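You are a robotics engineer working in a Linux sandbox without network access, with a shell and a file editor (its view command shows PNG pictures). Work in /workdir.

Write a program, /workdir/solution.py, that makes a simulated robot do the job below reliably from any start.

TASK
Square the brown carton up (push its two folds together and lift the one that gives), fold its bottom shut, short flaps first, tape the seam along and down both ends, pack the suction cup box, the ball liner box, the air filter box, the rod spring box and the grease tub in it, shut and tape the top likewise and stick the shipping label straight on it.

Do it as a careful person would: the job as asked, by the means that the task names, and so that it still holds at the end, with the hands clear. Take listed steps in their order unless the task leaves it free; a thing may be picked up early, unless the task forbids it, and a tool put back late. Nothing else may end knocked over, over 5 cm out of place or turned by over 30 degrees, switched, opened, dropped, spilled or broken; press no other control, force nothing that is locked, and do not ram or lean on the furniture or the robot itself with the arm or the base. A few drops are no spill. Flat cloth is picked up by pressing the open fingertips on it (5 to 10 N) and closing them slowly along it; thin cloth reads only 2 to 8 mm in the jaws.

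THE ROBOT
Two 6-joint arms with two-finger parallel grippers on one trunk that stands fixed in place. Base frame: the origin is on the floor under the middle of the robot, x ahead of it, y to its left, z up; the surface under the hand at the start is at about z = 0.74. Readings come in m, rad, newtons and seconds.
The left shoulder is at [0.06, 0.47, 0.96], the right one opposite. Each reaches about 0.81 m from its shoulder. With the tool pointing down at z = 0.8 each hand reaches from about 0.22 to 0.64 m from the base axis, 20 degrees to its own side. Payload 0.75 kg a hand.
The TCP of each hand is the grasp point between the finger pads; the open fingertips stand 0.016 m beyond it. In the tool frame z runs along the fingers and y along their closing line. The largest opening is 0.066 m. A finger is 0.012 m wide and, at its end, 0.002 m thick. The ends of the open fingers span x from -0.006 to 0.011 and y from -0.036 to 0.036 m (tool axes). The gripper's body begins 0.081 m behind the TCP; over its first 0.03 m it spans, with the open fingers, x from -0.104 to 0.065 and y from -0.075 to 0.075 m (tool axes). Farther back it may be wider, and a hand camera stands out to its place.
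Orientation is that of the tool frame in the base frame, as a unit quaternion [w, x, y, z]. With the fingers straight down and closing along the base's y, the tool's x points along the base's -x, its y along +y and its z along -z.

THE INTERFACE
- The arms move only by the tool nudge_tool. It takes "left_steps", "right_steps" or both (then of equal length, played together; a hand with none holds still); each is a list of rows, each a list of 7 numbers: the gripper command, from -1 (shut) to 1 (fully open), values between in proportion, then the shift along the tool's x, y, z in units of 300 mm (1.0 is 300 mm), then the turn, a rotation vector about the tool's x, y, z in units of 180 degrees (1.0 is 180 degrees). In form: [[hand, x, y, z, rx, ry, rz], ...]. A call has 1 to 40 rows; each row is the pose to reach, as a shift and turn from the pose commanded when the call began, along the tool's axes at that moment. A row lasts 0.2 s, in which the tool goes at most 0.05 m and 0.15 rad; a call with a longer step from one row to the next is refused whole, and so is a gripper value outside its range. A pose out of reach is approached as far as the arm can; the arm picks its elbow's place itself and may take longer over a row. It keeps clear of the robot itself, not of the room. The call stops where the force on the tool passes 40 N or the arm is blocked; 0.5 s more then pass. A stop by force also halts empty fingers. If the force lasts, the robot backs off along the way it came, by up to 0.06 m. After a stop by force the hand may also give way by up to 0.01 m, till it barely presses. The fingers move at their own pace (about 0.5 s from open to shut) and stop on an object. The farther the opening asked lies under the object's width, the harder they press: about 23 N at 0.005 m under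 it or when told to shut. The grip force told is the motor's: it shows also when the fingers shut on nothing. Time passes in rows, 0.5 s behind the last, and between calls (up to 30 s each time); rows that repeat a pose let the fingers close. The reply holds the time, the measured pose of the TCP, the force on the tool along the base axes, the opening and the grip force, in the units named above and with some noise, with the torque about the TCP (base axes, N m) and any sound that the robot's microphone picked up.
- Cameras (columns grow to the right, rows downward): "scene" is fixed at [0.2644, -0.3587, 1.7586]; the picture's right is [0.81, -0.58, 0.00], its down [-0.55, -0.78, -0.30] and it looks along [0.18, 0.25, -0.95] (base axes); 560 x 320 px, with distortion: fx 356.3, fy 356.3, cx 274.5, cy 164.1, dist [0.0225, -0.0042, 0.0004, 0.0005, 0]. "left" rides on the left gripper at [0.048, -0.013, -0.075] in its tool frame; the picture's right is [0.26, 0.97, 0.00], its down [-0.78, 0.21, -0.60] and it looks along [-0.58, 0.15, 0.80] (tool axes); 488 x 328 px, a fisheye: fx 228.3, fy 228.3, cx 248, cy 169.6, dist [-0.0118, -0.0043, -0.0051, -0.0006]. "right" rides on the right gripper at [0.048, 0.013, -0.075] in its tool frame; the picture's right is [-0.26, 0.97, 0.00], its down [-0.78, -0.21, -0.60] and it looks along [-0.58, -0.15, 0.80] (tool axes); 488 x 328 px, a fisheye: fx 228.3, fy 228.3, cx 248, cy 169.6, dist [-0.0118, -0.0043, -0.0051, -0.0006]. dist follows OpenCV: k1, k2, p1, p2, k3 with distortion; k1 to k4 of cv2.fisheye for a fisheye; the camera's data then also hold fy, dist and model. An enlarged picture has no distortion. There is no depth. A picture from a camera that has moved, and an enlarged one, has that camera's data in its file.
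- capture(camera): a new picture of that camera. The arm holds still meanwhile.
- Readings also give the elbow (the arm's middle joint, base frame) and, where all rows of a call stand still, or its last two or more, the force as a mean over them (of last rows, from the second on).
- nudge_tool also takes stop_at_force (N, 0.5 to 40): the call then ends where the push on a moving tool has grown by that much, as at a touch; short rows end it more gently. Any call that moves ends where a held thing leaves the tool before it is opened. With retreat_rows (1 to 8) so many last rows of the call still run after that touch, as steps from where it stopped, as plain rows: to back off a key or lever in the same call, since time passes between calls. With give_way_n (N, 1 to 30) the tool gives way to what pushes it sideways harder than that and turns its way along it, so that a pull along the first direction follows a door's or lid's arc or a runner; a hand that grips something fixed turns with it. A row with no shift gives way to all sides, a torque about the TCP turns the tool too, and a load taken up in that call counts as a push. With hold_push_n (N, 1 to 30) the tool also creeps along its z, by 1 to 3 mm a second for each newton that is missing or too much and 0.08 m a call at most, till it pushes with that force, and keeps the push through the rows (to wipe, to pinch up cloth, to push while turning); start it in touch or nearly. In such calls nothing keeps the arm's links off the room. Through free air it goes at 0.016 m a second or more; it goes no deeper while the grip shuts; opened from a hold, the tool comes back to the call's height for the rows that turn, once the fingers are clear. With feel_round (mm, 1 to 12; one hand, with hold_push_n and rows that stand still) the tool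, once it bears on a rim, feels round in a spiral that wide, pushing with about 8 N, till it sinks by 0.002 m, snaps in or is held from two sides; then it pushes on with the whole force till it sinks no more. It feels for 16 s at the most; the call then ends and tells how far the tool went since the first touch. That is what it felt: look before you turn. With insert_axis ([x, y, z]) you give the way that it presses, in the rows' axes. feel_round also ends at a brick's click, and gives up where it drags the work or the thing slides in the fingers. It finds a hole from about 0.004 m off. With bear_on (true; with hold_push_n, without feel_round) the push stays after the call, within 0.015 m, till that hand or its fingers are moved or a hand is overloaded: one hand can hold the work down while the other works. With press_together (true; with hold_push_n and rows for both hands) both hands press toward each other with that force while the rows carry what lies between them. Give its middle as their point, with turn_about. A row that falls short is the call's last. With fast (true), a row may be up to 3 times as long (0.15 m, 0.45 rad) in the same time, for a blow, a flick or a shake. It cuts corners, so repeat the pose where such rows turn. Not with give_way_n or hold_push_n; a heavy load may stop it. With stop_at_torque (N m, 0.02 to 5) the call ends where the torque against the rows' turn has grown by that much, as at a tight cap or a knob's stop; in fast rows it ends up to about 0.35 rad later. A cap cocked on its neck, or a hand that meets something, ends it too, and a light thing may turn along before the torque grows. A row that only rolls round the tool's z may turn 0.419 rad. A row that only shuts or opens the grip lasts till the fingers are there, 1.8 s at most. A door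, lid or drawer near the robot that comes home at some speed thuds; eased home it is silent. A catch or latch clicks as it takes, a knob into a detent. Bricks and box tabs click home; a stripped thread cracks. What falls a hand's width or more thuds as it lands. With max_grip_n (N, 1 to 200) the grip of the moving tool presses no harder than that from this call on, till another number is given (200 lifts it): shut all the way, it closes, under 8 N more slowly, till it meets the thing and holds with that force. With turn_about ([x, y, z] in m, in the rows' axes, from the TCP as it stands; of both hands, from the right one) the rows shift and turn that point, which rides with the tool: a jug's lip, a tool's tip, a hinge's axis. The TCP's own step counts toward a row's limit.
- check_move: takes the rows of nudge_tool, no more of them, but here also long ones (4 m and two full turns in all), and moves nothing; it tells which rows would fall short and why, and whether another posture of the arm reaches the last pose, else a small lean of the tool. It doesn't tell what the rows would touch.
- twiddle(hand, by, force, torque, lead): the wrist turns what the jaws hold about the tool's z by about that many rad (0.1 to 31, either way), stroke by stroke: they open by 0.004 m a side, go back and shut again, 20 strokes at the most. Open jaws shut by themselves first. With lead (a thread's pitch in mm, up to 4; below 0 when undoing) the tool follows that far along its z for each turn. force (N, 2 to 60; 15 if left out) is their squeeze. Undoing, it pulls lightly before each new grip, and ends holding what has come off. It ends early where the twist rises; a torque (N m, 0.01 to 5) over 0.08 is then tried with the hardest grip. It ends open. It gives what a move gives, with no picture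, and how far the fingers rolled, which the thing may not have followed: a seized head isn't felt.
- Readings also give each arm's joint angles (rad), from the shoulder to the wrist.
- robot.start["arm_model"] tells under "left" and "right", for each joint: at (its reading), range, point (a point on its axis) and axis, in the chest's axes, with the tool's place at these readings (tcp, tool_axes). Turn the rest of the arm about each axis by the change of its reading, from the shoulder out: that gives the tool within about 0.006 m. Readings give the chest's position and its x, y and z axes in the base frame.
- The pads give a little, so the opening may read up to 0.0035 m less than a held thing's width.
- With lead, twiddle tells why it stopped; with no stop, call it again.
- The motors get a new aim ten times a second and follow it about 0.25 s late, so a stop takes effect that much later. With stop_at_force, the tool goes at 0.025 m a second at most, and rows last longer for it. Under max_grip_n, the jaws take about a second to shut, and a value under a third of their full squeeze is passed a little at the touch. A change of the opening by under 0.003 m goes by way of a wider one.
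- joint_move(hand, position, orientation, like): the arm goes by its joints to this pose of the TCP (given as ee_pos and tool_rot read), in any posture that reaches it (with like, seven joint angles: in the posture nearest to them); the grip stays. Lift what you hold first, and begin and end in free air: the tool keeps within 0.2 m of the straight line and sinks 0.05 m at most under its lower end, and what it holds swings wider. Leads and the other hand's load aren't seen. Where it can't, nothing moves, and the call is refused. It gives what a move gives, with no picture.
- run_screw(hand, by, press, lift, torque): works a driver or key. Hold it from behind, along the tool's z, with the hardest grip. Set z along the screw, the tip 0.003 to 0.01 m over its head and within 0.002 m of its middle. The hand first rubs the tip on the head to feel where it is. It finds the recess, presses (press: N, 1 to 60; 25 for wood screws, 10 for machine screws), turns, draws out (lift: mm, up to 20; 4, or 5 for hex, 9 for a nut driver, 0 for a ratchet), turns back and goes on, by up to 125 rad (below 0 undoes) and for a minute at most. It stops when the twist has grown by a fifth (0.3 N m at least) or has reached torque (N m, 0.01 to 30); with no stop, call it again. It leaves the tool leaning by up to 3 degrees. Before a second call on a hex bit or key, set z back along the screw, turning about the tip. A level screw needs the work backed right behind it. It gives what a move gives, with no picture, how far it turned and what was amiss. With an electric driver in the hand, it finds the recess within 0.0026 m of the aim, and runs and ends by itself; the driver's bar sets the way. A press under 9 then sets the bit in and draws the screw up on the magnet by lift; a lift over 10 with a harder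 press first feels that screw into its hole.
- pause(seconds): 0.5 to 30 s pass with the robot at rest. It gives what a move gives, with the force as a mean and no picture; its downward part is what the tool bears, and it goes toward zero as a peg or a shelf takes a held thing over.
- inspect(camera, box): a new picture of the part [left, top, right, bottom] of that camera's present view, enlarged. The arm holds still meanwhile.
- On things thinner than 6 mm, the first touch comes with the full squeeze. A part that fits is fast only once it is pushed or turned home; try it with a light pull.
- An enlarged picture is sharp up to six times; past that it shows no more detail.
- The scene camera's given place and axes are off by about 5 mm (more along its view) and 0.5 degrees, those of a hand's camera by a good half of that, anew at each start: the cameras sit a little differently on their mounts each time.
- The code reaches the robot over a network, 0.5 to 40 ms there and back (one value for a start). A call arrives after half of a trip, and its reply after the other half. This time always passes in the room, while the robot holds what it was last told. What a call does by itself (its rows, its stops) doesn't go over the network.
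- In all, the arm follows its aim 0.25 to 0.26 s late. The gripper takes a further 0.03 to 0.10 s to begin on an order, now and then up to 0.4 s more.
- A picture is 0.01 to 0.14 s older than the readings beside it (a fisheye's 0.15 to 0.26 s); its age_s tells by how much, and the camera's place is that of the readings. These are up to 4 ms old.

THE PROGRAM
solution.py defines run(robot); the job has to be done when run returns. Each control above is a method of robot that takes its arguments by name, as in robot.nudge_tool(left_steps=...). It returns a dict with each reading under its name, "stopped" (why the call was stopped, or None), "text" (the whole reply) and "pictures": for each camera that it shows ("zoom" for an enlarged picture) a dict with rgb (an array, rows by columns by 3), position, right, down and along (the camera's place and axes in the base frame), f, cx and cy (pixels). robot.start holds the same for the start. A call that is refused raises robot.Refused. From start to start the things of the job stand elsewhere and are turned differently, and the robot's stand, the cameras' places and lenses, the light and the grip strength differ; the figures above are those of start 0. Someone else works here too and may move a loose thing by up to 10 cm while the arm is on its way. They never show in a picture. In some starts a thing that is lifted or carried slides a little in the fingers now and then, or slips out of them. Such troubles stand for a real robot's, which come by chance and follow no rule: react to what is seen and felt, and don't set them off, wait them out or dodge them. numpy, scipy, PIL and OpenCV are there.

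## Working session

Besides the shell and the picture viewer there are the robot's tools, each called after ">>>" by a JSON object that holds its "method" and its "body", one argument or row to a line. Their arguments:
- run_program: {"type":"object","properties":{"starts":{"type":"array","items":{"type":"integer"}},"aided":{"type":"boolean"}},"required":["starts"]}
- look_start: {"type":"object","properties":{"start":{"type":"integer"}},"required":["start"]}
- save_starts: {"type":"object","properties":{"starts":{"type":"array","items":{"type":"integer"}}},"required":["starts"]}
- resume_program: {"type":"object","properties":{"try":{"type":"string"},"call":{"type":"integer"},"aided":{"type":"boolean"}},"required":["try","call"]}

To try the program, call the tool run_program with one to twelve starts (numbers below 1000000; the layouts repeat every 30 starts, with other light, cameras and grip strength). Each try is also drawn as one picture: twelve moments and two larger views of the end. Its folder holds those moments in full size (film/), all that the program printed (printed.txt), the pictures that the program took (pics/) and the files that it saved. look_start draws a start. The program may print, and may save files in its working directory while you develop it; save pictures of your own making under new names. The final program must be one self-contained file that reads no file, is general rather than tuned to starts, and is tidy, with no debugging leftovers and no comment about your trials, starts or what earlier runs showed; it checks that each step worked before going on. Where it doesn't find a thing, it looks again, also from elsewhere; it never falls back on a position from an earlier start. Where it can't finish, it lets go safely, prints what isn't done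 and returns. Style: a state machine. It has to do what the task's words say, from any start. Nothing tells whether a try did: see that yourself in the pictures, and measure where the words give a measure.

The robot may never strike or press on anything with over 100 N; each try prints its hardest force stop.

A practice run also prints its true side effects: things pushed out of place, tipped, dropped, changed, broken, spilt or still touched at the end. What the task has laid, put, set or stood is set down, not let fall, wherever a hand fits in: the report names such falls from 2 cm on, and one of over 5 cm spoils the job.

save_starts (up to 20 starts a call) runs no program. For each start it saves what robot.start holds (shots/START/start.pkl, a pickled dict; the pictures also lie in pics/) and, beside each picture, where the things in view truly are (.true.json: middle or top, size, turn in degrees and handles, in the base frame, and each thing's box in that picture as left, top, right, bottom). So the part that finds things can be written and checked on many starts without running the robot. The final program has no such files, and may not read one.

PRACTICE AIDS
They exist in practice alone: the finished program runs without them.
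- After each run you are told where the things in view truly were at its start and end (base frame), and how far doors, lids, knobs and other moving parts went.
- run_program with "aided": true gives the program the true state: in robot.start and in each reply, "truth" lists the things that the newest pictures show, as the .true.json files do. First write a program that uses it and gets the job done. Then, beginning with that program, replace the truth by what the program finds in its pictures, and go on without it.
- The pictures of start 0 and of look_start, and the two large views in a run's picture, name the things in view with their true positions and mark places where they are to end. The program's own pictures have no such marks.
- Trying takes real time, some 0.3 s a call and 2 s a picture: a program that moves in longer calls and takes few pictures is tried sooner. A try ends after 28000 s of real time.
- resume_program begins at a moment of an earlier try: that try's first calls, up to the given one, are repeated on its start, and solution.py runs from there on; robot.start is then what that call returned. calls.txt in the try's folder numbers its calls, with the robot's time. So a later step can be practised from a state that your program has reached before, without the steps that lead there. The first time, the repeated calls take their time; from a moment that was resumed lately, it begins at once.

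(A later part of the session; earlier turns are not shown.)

```bash
cd /workdir; wc -l f/*.py; ls tmp | head -100; ls runs | tail -15
```

```text
   141 f/a_geometry.py
   320 f/b_arms.py
   123 f/c_things.py
   423 f/d_vision.py
   402 f/e_moves.py
   371 f/f_bench.py
   526 f/g_job.py
   161 f/z_dev.py
  2467 total
CAL.pkl
LAY.pkl
a.png
al_010_start1.pkl
al_010_start9.pkl
all.py
b.png
ba1.py
cal0.py
cal1.py
cal2.py
camerr.py
ck.py
cloud.py
dense.py
dry
dry.py
dry_start9
ed1.py
ed2.py
ed3.py
ed4.py
f1.txt
f2.txt
fa.txt
fake.py
fb.txt
feat_010_start1.pkl
feat_010_start9.pkl
fit.py
fm.png
g1.py
g2.py
g3.py
g4.py
g5.py
g6.py
g7.py
g8.py
gun_040.pkl
gun_059.pkl
h1.py
h10.py
h11.py
h2.py
h3.py
h4.py
h5.py
h6.py
h7.py
h8.py
h9.py
k1.py
k2.py
lay.py
lib.py
mont.py
o.sh
o1.txt
o12.png
o2.txt
o9.png
off.py
p1.py
p2.py
p3.py
p4.py
p5.py
p6.py
pack.py
pack2.py
plan.py
r2.py
reach.py
room.py
sag.py
scan.py
seg.sh
st.sh
sub.py
t.py
t1.py
t2.py
t3.py
t4.py
t5.py
t6.py
tr.py
util.py
v1.txt
vis1.py
vis2.py
z.sh
070_start5
070_start8
070_start9
071_start11
071_start12
071_start14
071_start16
071_start19
071_start2
071_start23
071_start3
071_start4
071_start5
071_start6
071_start8
```

```bash
cd /workdir; cat f/g_job.py
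```

```text
# ---------------------------------------------------------------- the job, as a state machine

class Job(Bench):
    """Each state looks at what it works on, does its part, checks it and names the next state."""

    TRIES = 4
    AFTER_TROUBLE = {'slide_flat': 'make_room', 'square_up': 'make_room', 'fold_right': 'fold_left', 'hold_flaps': 'fold_left',
                     'tape': 'fold_left'}
    LEFT_HOLDS_ON = 'take_gun', 'lay_label'

    def __init__(self, robot):
        super().__init__(robot)
        self.shots, self.flat_goal, self.packed = [], None, []
        self.turned, self.seat, self.gun_place, self.label_grip = False, None, None, None
        self.push_wanted = 18.5

    def run(self, state='survey'):
        failures = Counter()
        for _ in range(150):
            try:
                state = getattr(self, state)()
            except Trouble as trouble:
                print(f'{state}: {trouble}')
                stage = state, self.turned, len(self.packed)
                failures[stage] += 1
                self.let_go(['right'] if state in self.LEFT_HOLDS_ON and failures[stage] < self.TRIES else HANDS)
                if failures[stage] >= self.TRIES:
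                    break
                state = self.AFTER_TROUBLE.get(state, state)
            if state == 'done':
                print('The carton is packed, taped and labelled.')
                return
        print(f'Not done: the job stopped at "{state}" on the carton\'s {"top" if self.turned else "bottom"}.')

    def let_go(self, hands):
        """Put down the gun, free the hands and take them out of the way."""
        for hand in hands:
            arm = self.arms[hand]
            for _ in range(2):
                try:
                    if hand == 'right' and self.seat and arm.width > 0.015:
                        self.arms.move(0.06, right=raised(arm.goal, 0.04))
                        self.put_gun_back()
                    arm.load, self.seat = [], None if hand == 'right' else self.seat
                    if arm.goal[0][2] < 1.02:
                        self.arms.grip(hand, min(OPEN, max(arm.opening, arm.width + 0.012)), 3)
                        p, R = arm.goal
                        back = p - 0.04 * R[:, 2] + 0.01 * UP
                        self.arms.move(0.06, **{hand: [(back, R), (back + 0.05 * UP, R)]})
                except Trouble as trouble:
                    print(f'letting go: {trouble}')
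                try:
                    self.go(hand, self.parks(hand)[0])
                    break
                except Trouble as trouble:
                    print(f'letting go: {trouble}')

    # ---- where the carton is worked on

    def standing_place(self):
        return Carton(max(0.41, self.near + 0.11), -0.115, 102, 0, 0, 0, 0, 0, Carton.ON_FLAPS)

    def closing_place(self, top):
        if top:
            return self.packing_place()._replace(x=0.425, y=-0.14, yaw=144)
        return self.standing_place()._replace(x=max(0.385, self.near + 0.08), y=-0.15, yaw=145)

    def packing_place(self):
        return Carton(max(0.41, self.near + 0.1), -0.155, 128, 0, 0, 0, 0, 0, Carton.ON_BOTTOM)

    # ---- states

    def survey(self):
        self.near, self.left, self.room = fit_room(self.look(outline_of([WORK_AREA]), 1, allowed=0))
        self.find_goods()
        self.find_label()
        self.find_gun()
        self.find_flat()
        self.extra = [block((0.25, 0.7), (-0.5, 0.3), (TABLE, 0.77))]
        return 'show_fingers'

    def show_fingers(self):
        self.shots = []
        for hand in HANDS:
            arm = self.arms[hand]
            for posture in self.showing_postures(hand):
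                self.go(hand, posture)
                self.arms.grip(hand, OPEN, 1)
                self.shots.append((hand, arm.angles, arm.width, self.shown(self.enlarged(arm.tip[None], 0.075), masked=False)))
            self.go(hand, self.parks(hand)[0])
        for reach in (0.028, 0.012):
            self.learn(self.shots, [], reach)
        if self.learn(self.shots, [], 0.003) > 0.002:
            raise Trouble('the fingertips do not show where the joints put them')
        self.extra = []
        return 'touch_table'

    def touch_table(self):
        self.find_goods()
        self.find_flat()
        touches = []
        for hand in HANDS:
            for key in self.touching_keys(hand):
                self.perform([stroke(0.12, **{hand: [raised(key, 0.1), raised(key, 0.03)]})], **{hand: 1})
                self.touch(hand, key)
                touches.append((hand, self.arms[hand].angles))
                self.arms.move(**{hand: raised(key, 0.1)})
            self.go(hand, self.parks(hand)[0])
        self.learn(self.shots, touches, 0.002)
        self.shots = []
        return 'make_room'

    def make_room(self):
        """Choose where to open the carton, and move the goods that would be in the way or out of reach later on."""
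        self.find_goods()
        self.find_gun()
        self.find_flat()
        packing = self.packing_place()._replace(left=SPREAD_REST, right=SPREAD_REST)
        later = [Box(place.centre + UP * TABLE, rotz(place.yaw), V(HALF_LENGTH + 0.02, half, 0.05))
                 for place, half in ((self.standing_place(), HALF_WIDTH + 0.02), (self.closing_place(False), HALF_WIDTH + 0.035),
                                     (packing, HALF_WIDTH + 0.075))]
        self.flat_goal, swept = self.place_to_open(later)
        taken = swept + later

        def merit(good, box):
            """How well a good could be taken from a place when its turn comes, or None."""
            feeder = [part._replace(half=part.half + 0.003) for part in placed([FEEDER], *self.label[:2]) + [self.label]]
            solids = Solids(self.room + feeder + packing.bulk() + [self.goods[other] for other in GOODS[GOODS.index(good) + 1:]])
            ways = self.grasps('right', good, box, solids, packing_grasps(good)) or \
                self.grasps('left', good, box, solids, relay_grasps(good))
            return ways[0][0] if ways else None

        for _ in range(2 * len(GOODS)):
            blocking = [good for good in GOODS if Solids(taken).gap(good_shape(good, self.goods[good])) < 0]
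            amiss = blocking + [good for good in GOODS if good not in blocking and merit(good, self.goods[good]) is None]
            if not amiss or not self.shift_one(amiss, taken, merit):
                break
            self.find_goods()
        if blocking:
            raise Trouble(f'there is no way to move the {blocking[0].name}')
        return 'slide_flat'

    def shift_one(self, goods, taken, merit):
        """Move one of these goods, or else a neighbour that hems one in; whether there was a way."""
        around = [self.goods[good]._replace(half=V(0.07, 0.07, 0.05)) for good in goods]
        neighbours = [good for good, box in self.goods.items() if good not in goods and Solids(around).gap(corners(box)) < 0]
        for good in goods + neighbours:
            if way := self.plan_shift(good, HANDS, taken + around * (good in neighbours), merit):
                self.shift(good, *way)
                return True
        return False

    def place_to_open(self, later):
        """The place for the flat carton that needs the least moving of it and of the goods, and the room that it sweeps."""
        flat, gun = self.tube, Solids(placed(GUN_BOXES, *self.gun))
        fixed = Solids(self.room[2:] + placed([FEEDER], *self.label[:2]) + placed(GUN_BOXES, *self.gun))
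        shapes = [shape for good, box in self.goods.items() if Solids(later).gap(shape := good_shape(good, box)) > 0]

        def slab(tube, margin):
            return Box(tube.middle, rotz(tube.yaw), FLAT_HALF + V(margin, margin, 0.03))

        def sweep(goal):
            way = [slab(mix(flat, goal, share), 0.008) for share in (0.5, 1)] if goal != flat else []
            return way + [Box(goal.fold - goal.along * 0.027, rotz(goal.yaw), V(0.048, 0.066, 0.05))]

        def rim(tube):
            return skin(slab(tube, 0)._replace(half=FLAT_HALF * FLAT), 0.04) + UP * 0.004

        options = []
        for (dx, dy), turn in itertools.product(grid(0.12, 0.015), range(-45, 46, 5)):
            yaw = flat.yaw + turn
            goal = Tube(*(flat.middle + V(dx, dy, 0) - heading(yaw) * norm((flat.middle - flat.fold) * FLAT))[:2].tolist(), yaw, flat.angle)
            if math.hypot(dx, dy) < 0.001 and not turn:
                options.append((-0.4, flat))
            elif -105 < yaw < -60 and min(goal.x, (goal.fold + goal.along * 0.4)[0]) > self.near + 0.07:
                options.append((10 * math.hypot(dx, dy) + abs(turn) / 40, goal))
        found, room = [], min(0.006, fixed.gap(rim(flat)))
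        for cost, goal in sorted(options):
            if found and cost > min(found)[0]:
                break
            margin = 0.004 if goal == flat or self.flat_goal else 0.012
            if self.strength(goal) < self.push_wanted + 100 * margin or gun.gap(hand_points(*beside_folds(goal, 0)[1][:3])) < margin or \
                    min(fixed.gap(rim(mix(flat, goal, share))) for share in (0.5, 1)) < room - 1e-6:
                continue
            solids = Solids(sweep(goal))
            cost += sum(solids.gap(shape) < 0 for shape in shapes)
            if found and cost > min(found)[0]:
                continue
            tube = opened(goal)
            works = [[together(0, [beside_folds(goal, 0)])] + raising_walls(goal), standing(tube, self.standing_place())]
            works += [dragging(flat, goal, self.arms.shoulders)] if goal != flat else []
            if all(map(self.reaches, works)):
                found.append((cost, goal))
        if not found:
            raise Trouble('there is no place to open the carton')
        return min(found)[1], sweep(min(found)[1])

    def slide_flat(self):
        if self.flat_goal == self.tube:
            return 'square_up'
        self.perform(dragging(self.tube, self.flat_goal, self.arms.shoulders), left=0, right=0)
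        self.tube = self.flat_goal
        return 'make_room'

    def strength(self, flat):
        return min(self.arms[hand].strength(key[0], flat.along) for hand, key in zip(HANDS, beside_folds(flat, 0)))

    def square_up(self):
        flat, arms = self.tube, self.arms
        start = [together(0.12, [beside_folds(flat, 0.1), beside_folds(flat, 0.03)])]
        self.approach(start + [together(0, [squeezing(flat, (0, 0), 0, 0)])] + raising_walls(flat), left=0, right=0)
        self.play(start)
        floors = []
        for hand, key in zip(HANDS, beside_folds(flat, 0)):
            self.touch(hand, key)
            floors.append(arms[hand].tip[2] - TABLE)
            arms.move(0.03, **{hand: raised(key, floors[-1] + 0.001)})
        if max(map(abs, floors)) > 0.006:
            raise Trouble('a finger came down on the carton')
        self.play([stroke(0.02, left=fold_key(flat, 'left', -0.016, floors[0] - 0.002, press=5)),
                   together(0.02, [squeezing(flat, floors, 8, 0)], 2)])
        strength = min(self.strength(flat), 30)
        for push in np.linspace(15, strength, math.ceil((strength - 15) / 4) + 1):
            self.play([together(0.03, [squeezing(flat, floors, 9, 0.03), squeezing(flat, floors, push, 0.03)], 2)])
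            span = norm(arms.left.tip - arms.right.tip)
            self.play([together(0.025, [squeezing(flat, floors, push, 0.065)], 2)])
            if norm(arms.left.tip - arms.right.tip) < span - 0.004:
                break
        else:
            self.play([together(0.03, [squeezing(flat, floors, 7, 0.065), squeezing(flat, floors, 7, 0.004), beside_folds(flat, 0.005)])])
            self.push_wanted = min(strength + 3, 25)
            raise Trouble('the fold did not give')
        self.play(raising_walls(flat, floors))
        self.tube = opened(flat)
        return 'stand_up'

    def stand_up(self):
        self.find_tube()
        goal = self.standing_place()
        strokes = standing(self.tube, goal)
        self.approach(strokes, left=0, right=0)
        self.play(strokes)
        self.tube, self.carton = None, goal
        return 'fold_short'

    def align(self, goal):
        """Slide the standing carton to a place."""
        for allowed in (0.008, 0.014, 0.022):
            if norm(self.carton.centre - goal.centre) < allowed and abs(self.carton.yaw - goal.yaw) < 300 * allowed:
                return
            goal = self.carton._replace(x=goal.x, y=goal.y, yaw=goal.yaw)
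            strokes = pulling(self.carton, goal)
            self.approach(strokes, right=1)
            self.play(strokes[:2])
            self.carton = goal
            self.play(strokes[2:])
            self.find_carton()

    def fold_short(self):
        self.find_carton()
        if not self.reaches(folding_short(self.carton)):
            self.align(self.standing_place())
        self.perform(folding_short(self.carton), left=0, right=0)
        self.carton = self.carton._replace(near=SHORT_REST, far=SHORT_REST, skew=self.carton.skew / 3)
        self.find_carton(near=(0, 76), far=(0, 76))
        if min(self.carton.near, self.carton.far) < 45:
            raise Trouble('a short flap did not stay folded')
        return 'fold_left'

    def fold(self, side, stages):
        """Play the stages of folding a long flap, and keep track of where it would spring back to."""
        for strokes, rest in zip(stages, (-90, 8, 35)):
            self.carton = self.carton._replace(**{side: max(getattr(self.carton, side), rest)})
            self.play(strokes)
        self.carton = self.carton._replace(near=90, far=90, **{side: 90})

    def fold_left(self):
        """The right hand ends up on the left flap; flaps that have been shut before only need pressing down."""
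        shut = [side for side in ('left', 'right') if getattr(self.carton, side) >= SHUT_REST]
        self.carton = self.carton._replace(**dict.fromkeys(shut, SHUT_REST))
        self.find_carton()
        if 'right' in shut:
            self.perform(pressing(self.carton, 0, 0.018, OPEN), right=1)
            self.carton = self.carton._replace(left=90, right=90)
            return 'hold_flaps'
        self.align(self.closing_place(self.turned))
        if shut:
            self.perform(pressing(self.carton, 0.032, 0.012, 0), right=1)
            self.carton = self.carton._replace(left=90)
        else:
            stages = folding_left(self.carton)
            self.approach(sum(stages, []) + folding_right(self.carton, self.arms.right.goal)[0], right=1, left=-1)
            self.fold('left', stages)
        return 'fold_right'

    def fold_right(self):
        self.find_carton(free=[])
        stages = folding_right(self.carton, self.arms.right.goal)
        self.approach(sum(stages, []), left=-1)
        self.fold('right', stages)
        return 'hold_flaps'

    def hold_flaps(self):
        """The left hand takes the flaps over; both hands first slide the carton back if it has strayed too far for the gun."""
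        self.find_carton(free=['left'])
        carton, goal = self.carton, self.closing_place(self.turned)
        self.perform(straddling(carton), left=1)
        if not self.taping_way(carton, DROOPED._replace(droop=54)):
            self.carton = carton._replace(x=goal.x, y=goal.y, yaw=goal.yaw)
            self.play(carrying([self.arms[hand].goal for hand in HANDS], carton, self.carton))
        self.arms.move(0.1, right=[raised(self.arms.right.goal, 0.058), flap_press(self.carton, -0.1, 0.1, OPEN)])
        return 'take_gun'

    def taping_way(self, carton, seat):
        """The least leans with which the gun gets up the far end and the left hand steadies the carton, or None."""
        tilt = next((tilt for tilt in (0, 4, 8, 12) if self.reaches(sum(taping(carton, seat, tilt), []), 1, -0.1)), None)
        lean = next((lean for lean in (55, 64, 72) if self.reaches(steadying(carton, lean), 1, -0.1)), None)
        return None if None in (tilt, lean) else (tilt, lean)

    def take_gun(self):
        self.find_gun(free=['right'])
        arm, (p, R) = self.arms.right, self.gun
        waist = bearing(PICKED.tool(p, R)[0] - arm.kin.shoulder)
        twist, middle = max(0, waist + 9 - bearing(R[:, 0])), p + R @ V(PICKED.along, 0.035, 0)
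        self.gun_place = place = middle + rotz(twist) @ (p - middle), rotz(twist) @ R
        key = (*gun_arc(place, 0, 0), 0.055)
        lift = [gun_arc(place, angle, angle / 4) for angle in range(10, 61, 10)]
        self.approach([stroke(0, right=[raised(key, 0.1), key, *lift])], right=1)
        self.arms.move(right=raised(key, 0.045), hold=1)
        shift = self.correction('tape gun', p, gun_shift(self.view_from('right'), p, R))
        self.gun_place = place[0] + shift, place[1]
        key, *lift = [(point + shift, axes) for point, axes, *_ in (key, *lift)]
        self.arms.settle('right')
        self.arms.move(0.04, right=[raised(key, 0.042), key], hold=1)
        self.arms.settle('right')
        self.arms.grip('right', 0)
        self.check_gun()
        self.arms.limit_grip('right', 23)
        self.arms.move(0.08, right=lift)
        self.seat = DROOPED
        arm.load = placed(GUN_BOXES, *self.seat.gun(np.zeros(3), np.eye(3)))
        self.arms.glide('right', arm.aim - V(0, 0.2, 0, 0, 0, 0))
        self.arms.limit_grip('right', 200)
        self.check_gun()
        self.gun = None
        return 'tape'

    def check_gun(self):
        if not 0.017 < self.arms.right.width < 0.026:
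            self.seat, self.arms.right.load = None, []
            raise Trouble('the tape gun is not in the hand')

    def measure_seat(self):
        """Show the gun to the scene camera, to learn how it sits in the hand."""
        arm, options = self.arms.right, []
        solids = Solids(self.obstacles() + self.arms.left.boxes())
        for x, y, z, yaw, lean in itertools.product((0.44, 0.52), (-0.44, -0.36, -0.28), (0.9, 0.97), (130, 160), (30, 50, 70)):
            p, R = gun_upright(V(x, y, z), heading(yaw), lean)
            q = self.posture('right', [self.seat.tool(p, R)], 1)[0]
            if q is not None and arm.kin.ease(q) > 0.1 and solids.gap(arm.points(q)) > 0.03:
                points = p + np.vstack([shape for _, shape in GUN_LOOKS]) @ R.T
                uv = self.view.project(points)
                hidden = Solids(arm.boxes(q, bare=True) + self.arms.left.boxes()).hide(points, self.view.eye, 0.005)
                lost = (hidden | (uv < 5).any(1) | (uv > self.view.size - 5).any(1)).mean()
                options.append((lost - 0.3 * unit(self.view.eye - p) @ R[:, 2], tuple(q)))
        for _, q in sorted(options)[:2]:
            self.go('right', V(*q))
            self.arms.grip('right', 0, 2)
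            picture = self.shown(self.enlarged(outline_of(placed(GUN_BOXES, *self.seat.gun(*arm.pose))), 0.03), masked=False)
            if seat := fit_seat(picture, arm.pose):
                self.seat = seat
                arm.load = placed(GUN_BOXES, *seat.gun(np.zeros(3), np.eye(3)))
                return
        raise Trouble('the tape gun is not to be seen in the hand')

    def roll(self, strokes):
        """Play strokes of the gun; how often the tape was heard to come off the roll."""
        self.arms.heard.clear()
        self.play(strokes)
        return self.arms.heard.count('rip')

    def tape(self):
        """Roll the tape on, and go over it again harder while too little was heard to run on an end or on the top."""
        self.measure_seat()
        laid = np.zeros(3)
        for extra in (0, 3):
            self.find_carton(free=[])
            carton, way = self.carton, self.taping_way(self.carton, self.seat)
            if not way:
                raise Trouble('the seam is out of reach')
            far, corner, top, near = taping(carton, self.seat, way[0], extra)
            self.approach(far + corner + top + near, right=1)
            self.arms.settle('right')
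            laid[:2] += self.roll(far), self.roll(corner)
            if not extra:
                p, R = self.arms.left.goal
                self.arms.move(0.08, left=[(p + UP * 0.05, R), (p + UP * 0.08 + carton.along * 0.05 + carton.across * 0.12, R)])
                self.perform(steadying(carton, way[1]), left=1)
            laid[1:] += self.roll(top), self.roll(near)
            self.check_gun()
            if (laid >= (3, 10, 3)).all():
                break
        self.arms.move(0.08, left=raised(self.arms.left.goal, 0.1))
        self.put_gun_back()
        if (laid < (1, 7, 1)).any():
            raise Trouble('the tape did not run off the roll')
        return 'take_label' if self.turned else 'turn_over'

    def put_gun_back(self):
        lower = [gun_arc(self.gun_place, angle, max(0, angle - 40) / 2) for angle in (55, 45, 40, 30, 20, 10, 5, 0)]
        self.approach([stroke(0, right=[raised(lower[0], 0.06), *lower])], right=1)
        self.arms.move(0.06, right=lower, hold=1)
        self.arms.grip('right', 0.05)
        self.gun, self.seat, self.arms.right.load = self.gun_place, None, []
        self.arms.move(right=raised(lower[-1], 0.12))

    def turn_over(self):
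        self.find_carton()
        goal = self.packing_place()._replace(skew=-self.carton.skew)
        self.perform(turning_over(self.carton, goal), left=0, right=0)
        self.carton, self.turned = goal, True
        return 'spread'

    def spread(self):
        self.find_carton()
        self.perform(spreading(self.carton), left=0, right=0)
        self.carton = self.carton._replace(left=SPREAD_REST, right=SPREAD_REST)
        self.find_carton(left=(-76, 0), right=(-76, 0))
        if max(self.carton.left, self.carton.right) > -40:
            raise Trouble('a long flap did not stay out')
        self.carton = self.carton._replace(left=SPREAD_REST, right=SPREAD_REST)
        return 'pack'

    def pack(self):
        """Put the next good in its slot; the left hand first brings over one that the right hand cannot take."""
        def ways(good, box):
            return self.grasps('right', good, box, Solids(self.obstacles(but=good)), packing_grasps(good))

        def relays(good, box):
            return len(self.grasps('left', good, box, Solids(self.obstacles(but=good)), relay_grasps(good))) / 30 or None

        good = GOODS[len(self.packed)]
        for _ in range(4):
            self.find_good(good)
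            if found := ways(good, self.goods[good]):
                break
            way = self.plan_shift(good, ['left'], [], lambda good, box: (ways(good, box) or [[None]])[0][0]) or \
                self.plan_shift(good, HANDS, [], relays)
            if not way:
                raise Trouble(f'there is no way to bring the {good.name} over')
            self.shift(good, *way)
            self.go(way[0], self.parks(way[0])[0])
        else:
            raise Trouble(f'the {good.name} is still out of reach')
        self.find_carton(free=['left'])
        x, y, turn, lean, roll = good.slot
        place = self.carton.centre + rotz(self.carton.yaw) @ V(x, y, 0) / 1000
        slot = good_box(good, *place[:2], self.carton.yaw, TABLE + 0.011 + abs(sind(roll)) * good.size[1] / 2000)
        key = good_key(slot, Grasp(turn, lean, roll))
        self.take('right', good, found[0][1])
        self.put('right', good, key, 0.985 - key[0][2], min(OPEN, good.size[1] / 1000 + 0.008))
        self.packed.append(good)
        return 'pack' if len(self.packed) < len(GOODS) else 'gather'

    def gather(self):
        self.find_carton()
        self.perform(gathering(self.carton), left=0, right=0)
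        self.carton = self.carton._replace(left=GATHERED_REST, right=GATHERED_REST)
        self.find_carton(left=(-70, 0), right=(-70, 0))
        if min(self.carton.left, self.carton.right) < -40:
            raise Trouble('a long flap is still out')
        self.carton = self.carton._replace(left=GATHERED_REST, right=GATHERED_REST)
        return 'fold_short'

    def take_label(self):
        self.find_carton()
        self.find_label()

        def room(grip):
            swing, peel_bend, lay_bend = grip
            return min(0.008, self.room_for('left', peeling(self.label, swing), self.obstacles(but='label'), peel_bend),
                       self.room_for('left', sum(labelling(self.carton, swing), []), self.room, lay_bend)) - 0.006 * (peel_bend != lay_bend)

        self.label_grip = swing, bend, _ = max(itertools.product((0, 10, -10, 20, -20, 30, -30, 40), (-1, 1), (-1, 1)), key=room)
        strokes = peeling(self.label, swing)
        self.approach(strokes, left=bend)
        self.play(strokes[:1])
        self.arms.settle('left')
        self.play(strokes[1:])
        left_over = fit_label(self.look(corners(self.label), 0.03, free=['right']))
        if left_over and norm(left_over.centre - self.label.centre) < 0.025:
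            raise Trouble('the label is still on its feeder')
        p, R = self.arms.left.goal
        self.arms.left.load = [Box(TIP + (self.label.axes[:, 0] * 0.04 - UP * 0.035) @ R, R.T @ self.label.axes, V(0.045, 0.038, 0.035))]
        return 'lay_label'

    def lay_label(self):
        swing, _, bend = self.label_grip
        laying, leaving = labelling(self.carton, swing)
        self.approach(laying + leaving, left=bend)
        self.play(laying[:1])
        self.arms.settle('left')
        self.play(laying[1:])
        self.arms.left.load = []
        self.perform(leaving, right=1)
        return 'press_label'

    def press_label(self):
        self.find_carton()
        carton = self.carton
        top = Box(carton.at(), rotz(carton.yaw), V(HALF_LENGTH, HALF_WIDTH, 0))
        label = self.seek('label', lambda picture, _: fit_label(picture, carton.crease + CARD), [top])
        if abs(wrap(bearing(label.axes[:, 0]) - carton.yaw, 180)) > 10 or norm((label.centre - top.centre) * FLAT) > 0.08:
            raise Trouble('the label does not lie straight on the carton')
        middle = label.centre * FLAT + UP * carton.crease
        self.perform([part for along in (0.024, 0.046, 0, -0.042) for part in dabbing(middle + carton.along * along, carton.along)], right=1)
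        for hand in HANDS:
            self.go(hand, self.parks(hand)[0])
        return 'done'


def run(robot):
    cv2.setNumThreads(1)
    Job(robot).run()
```

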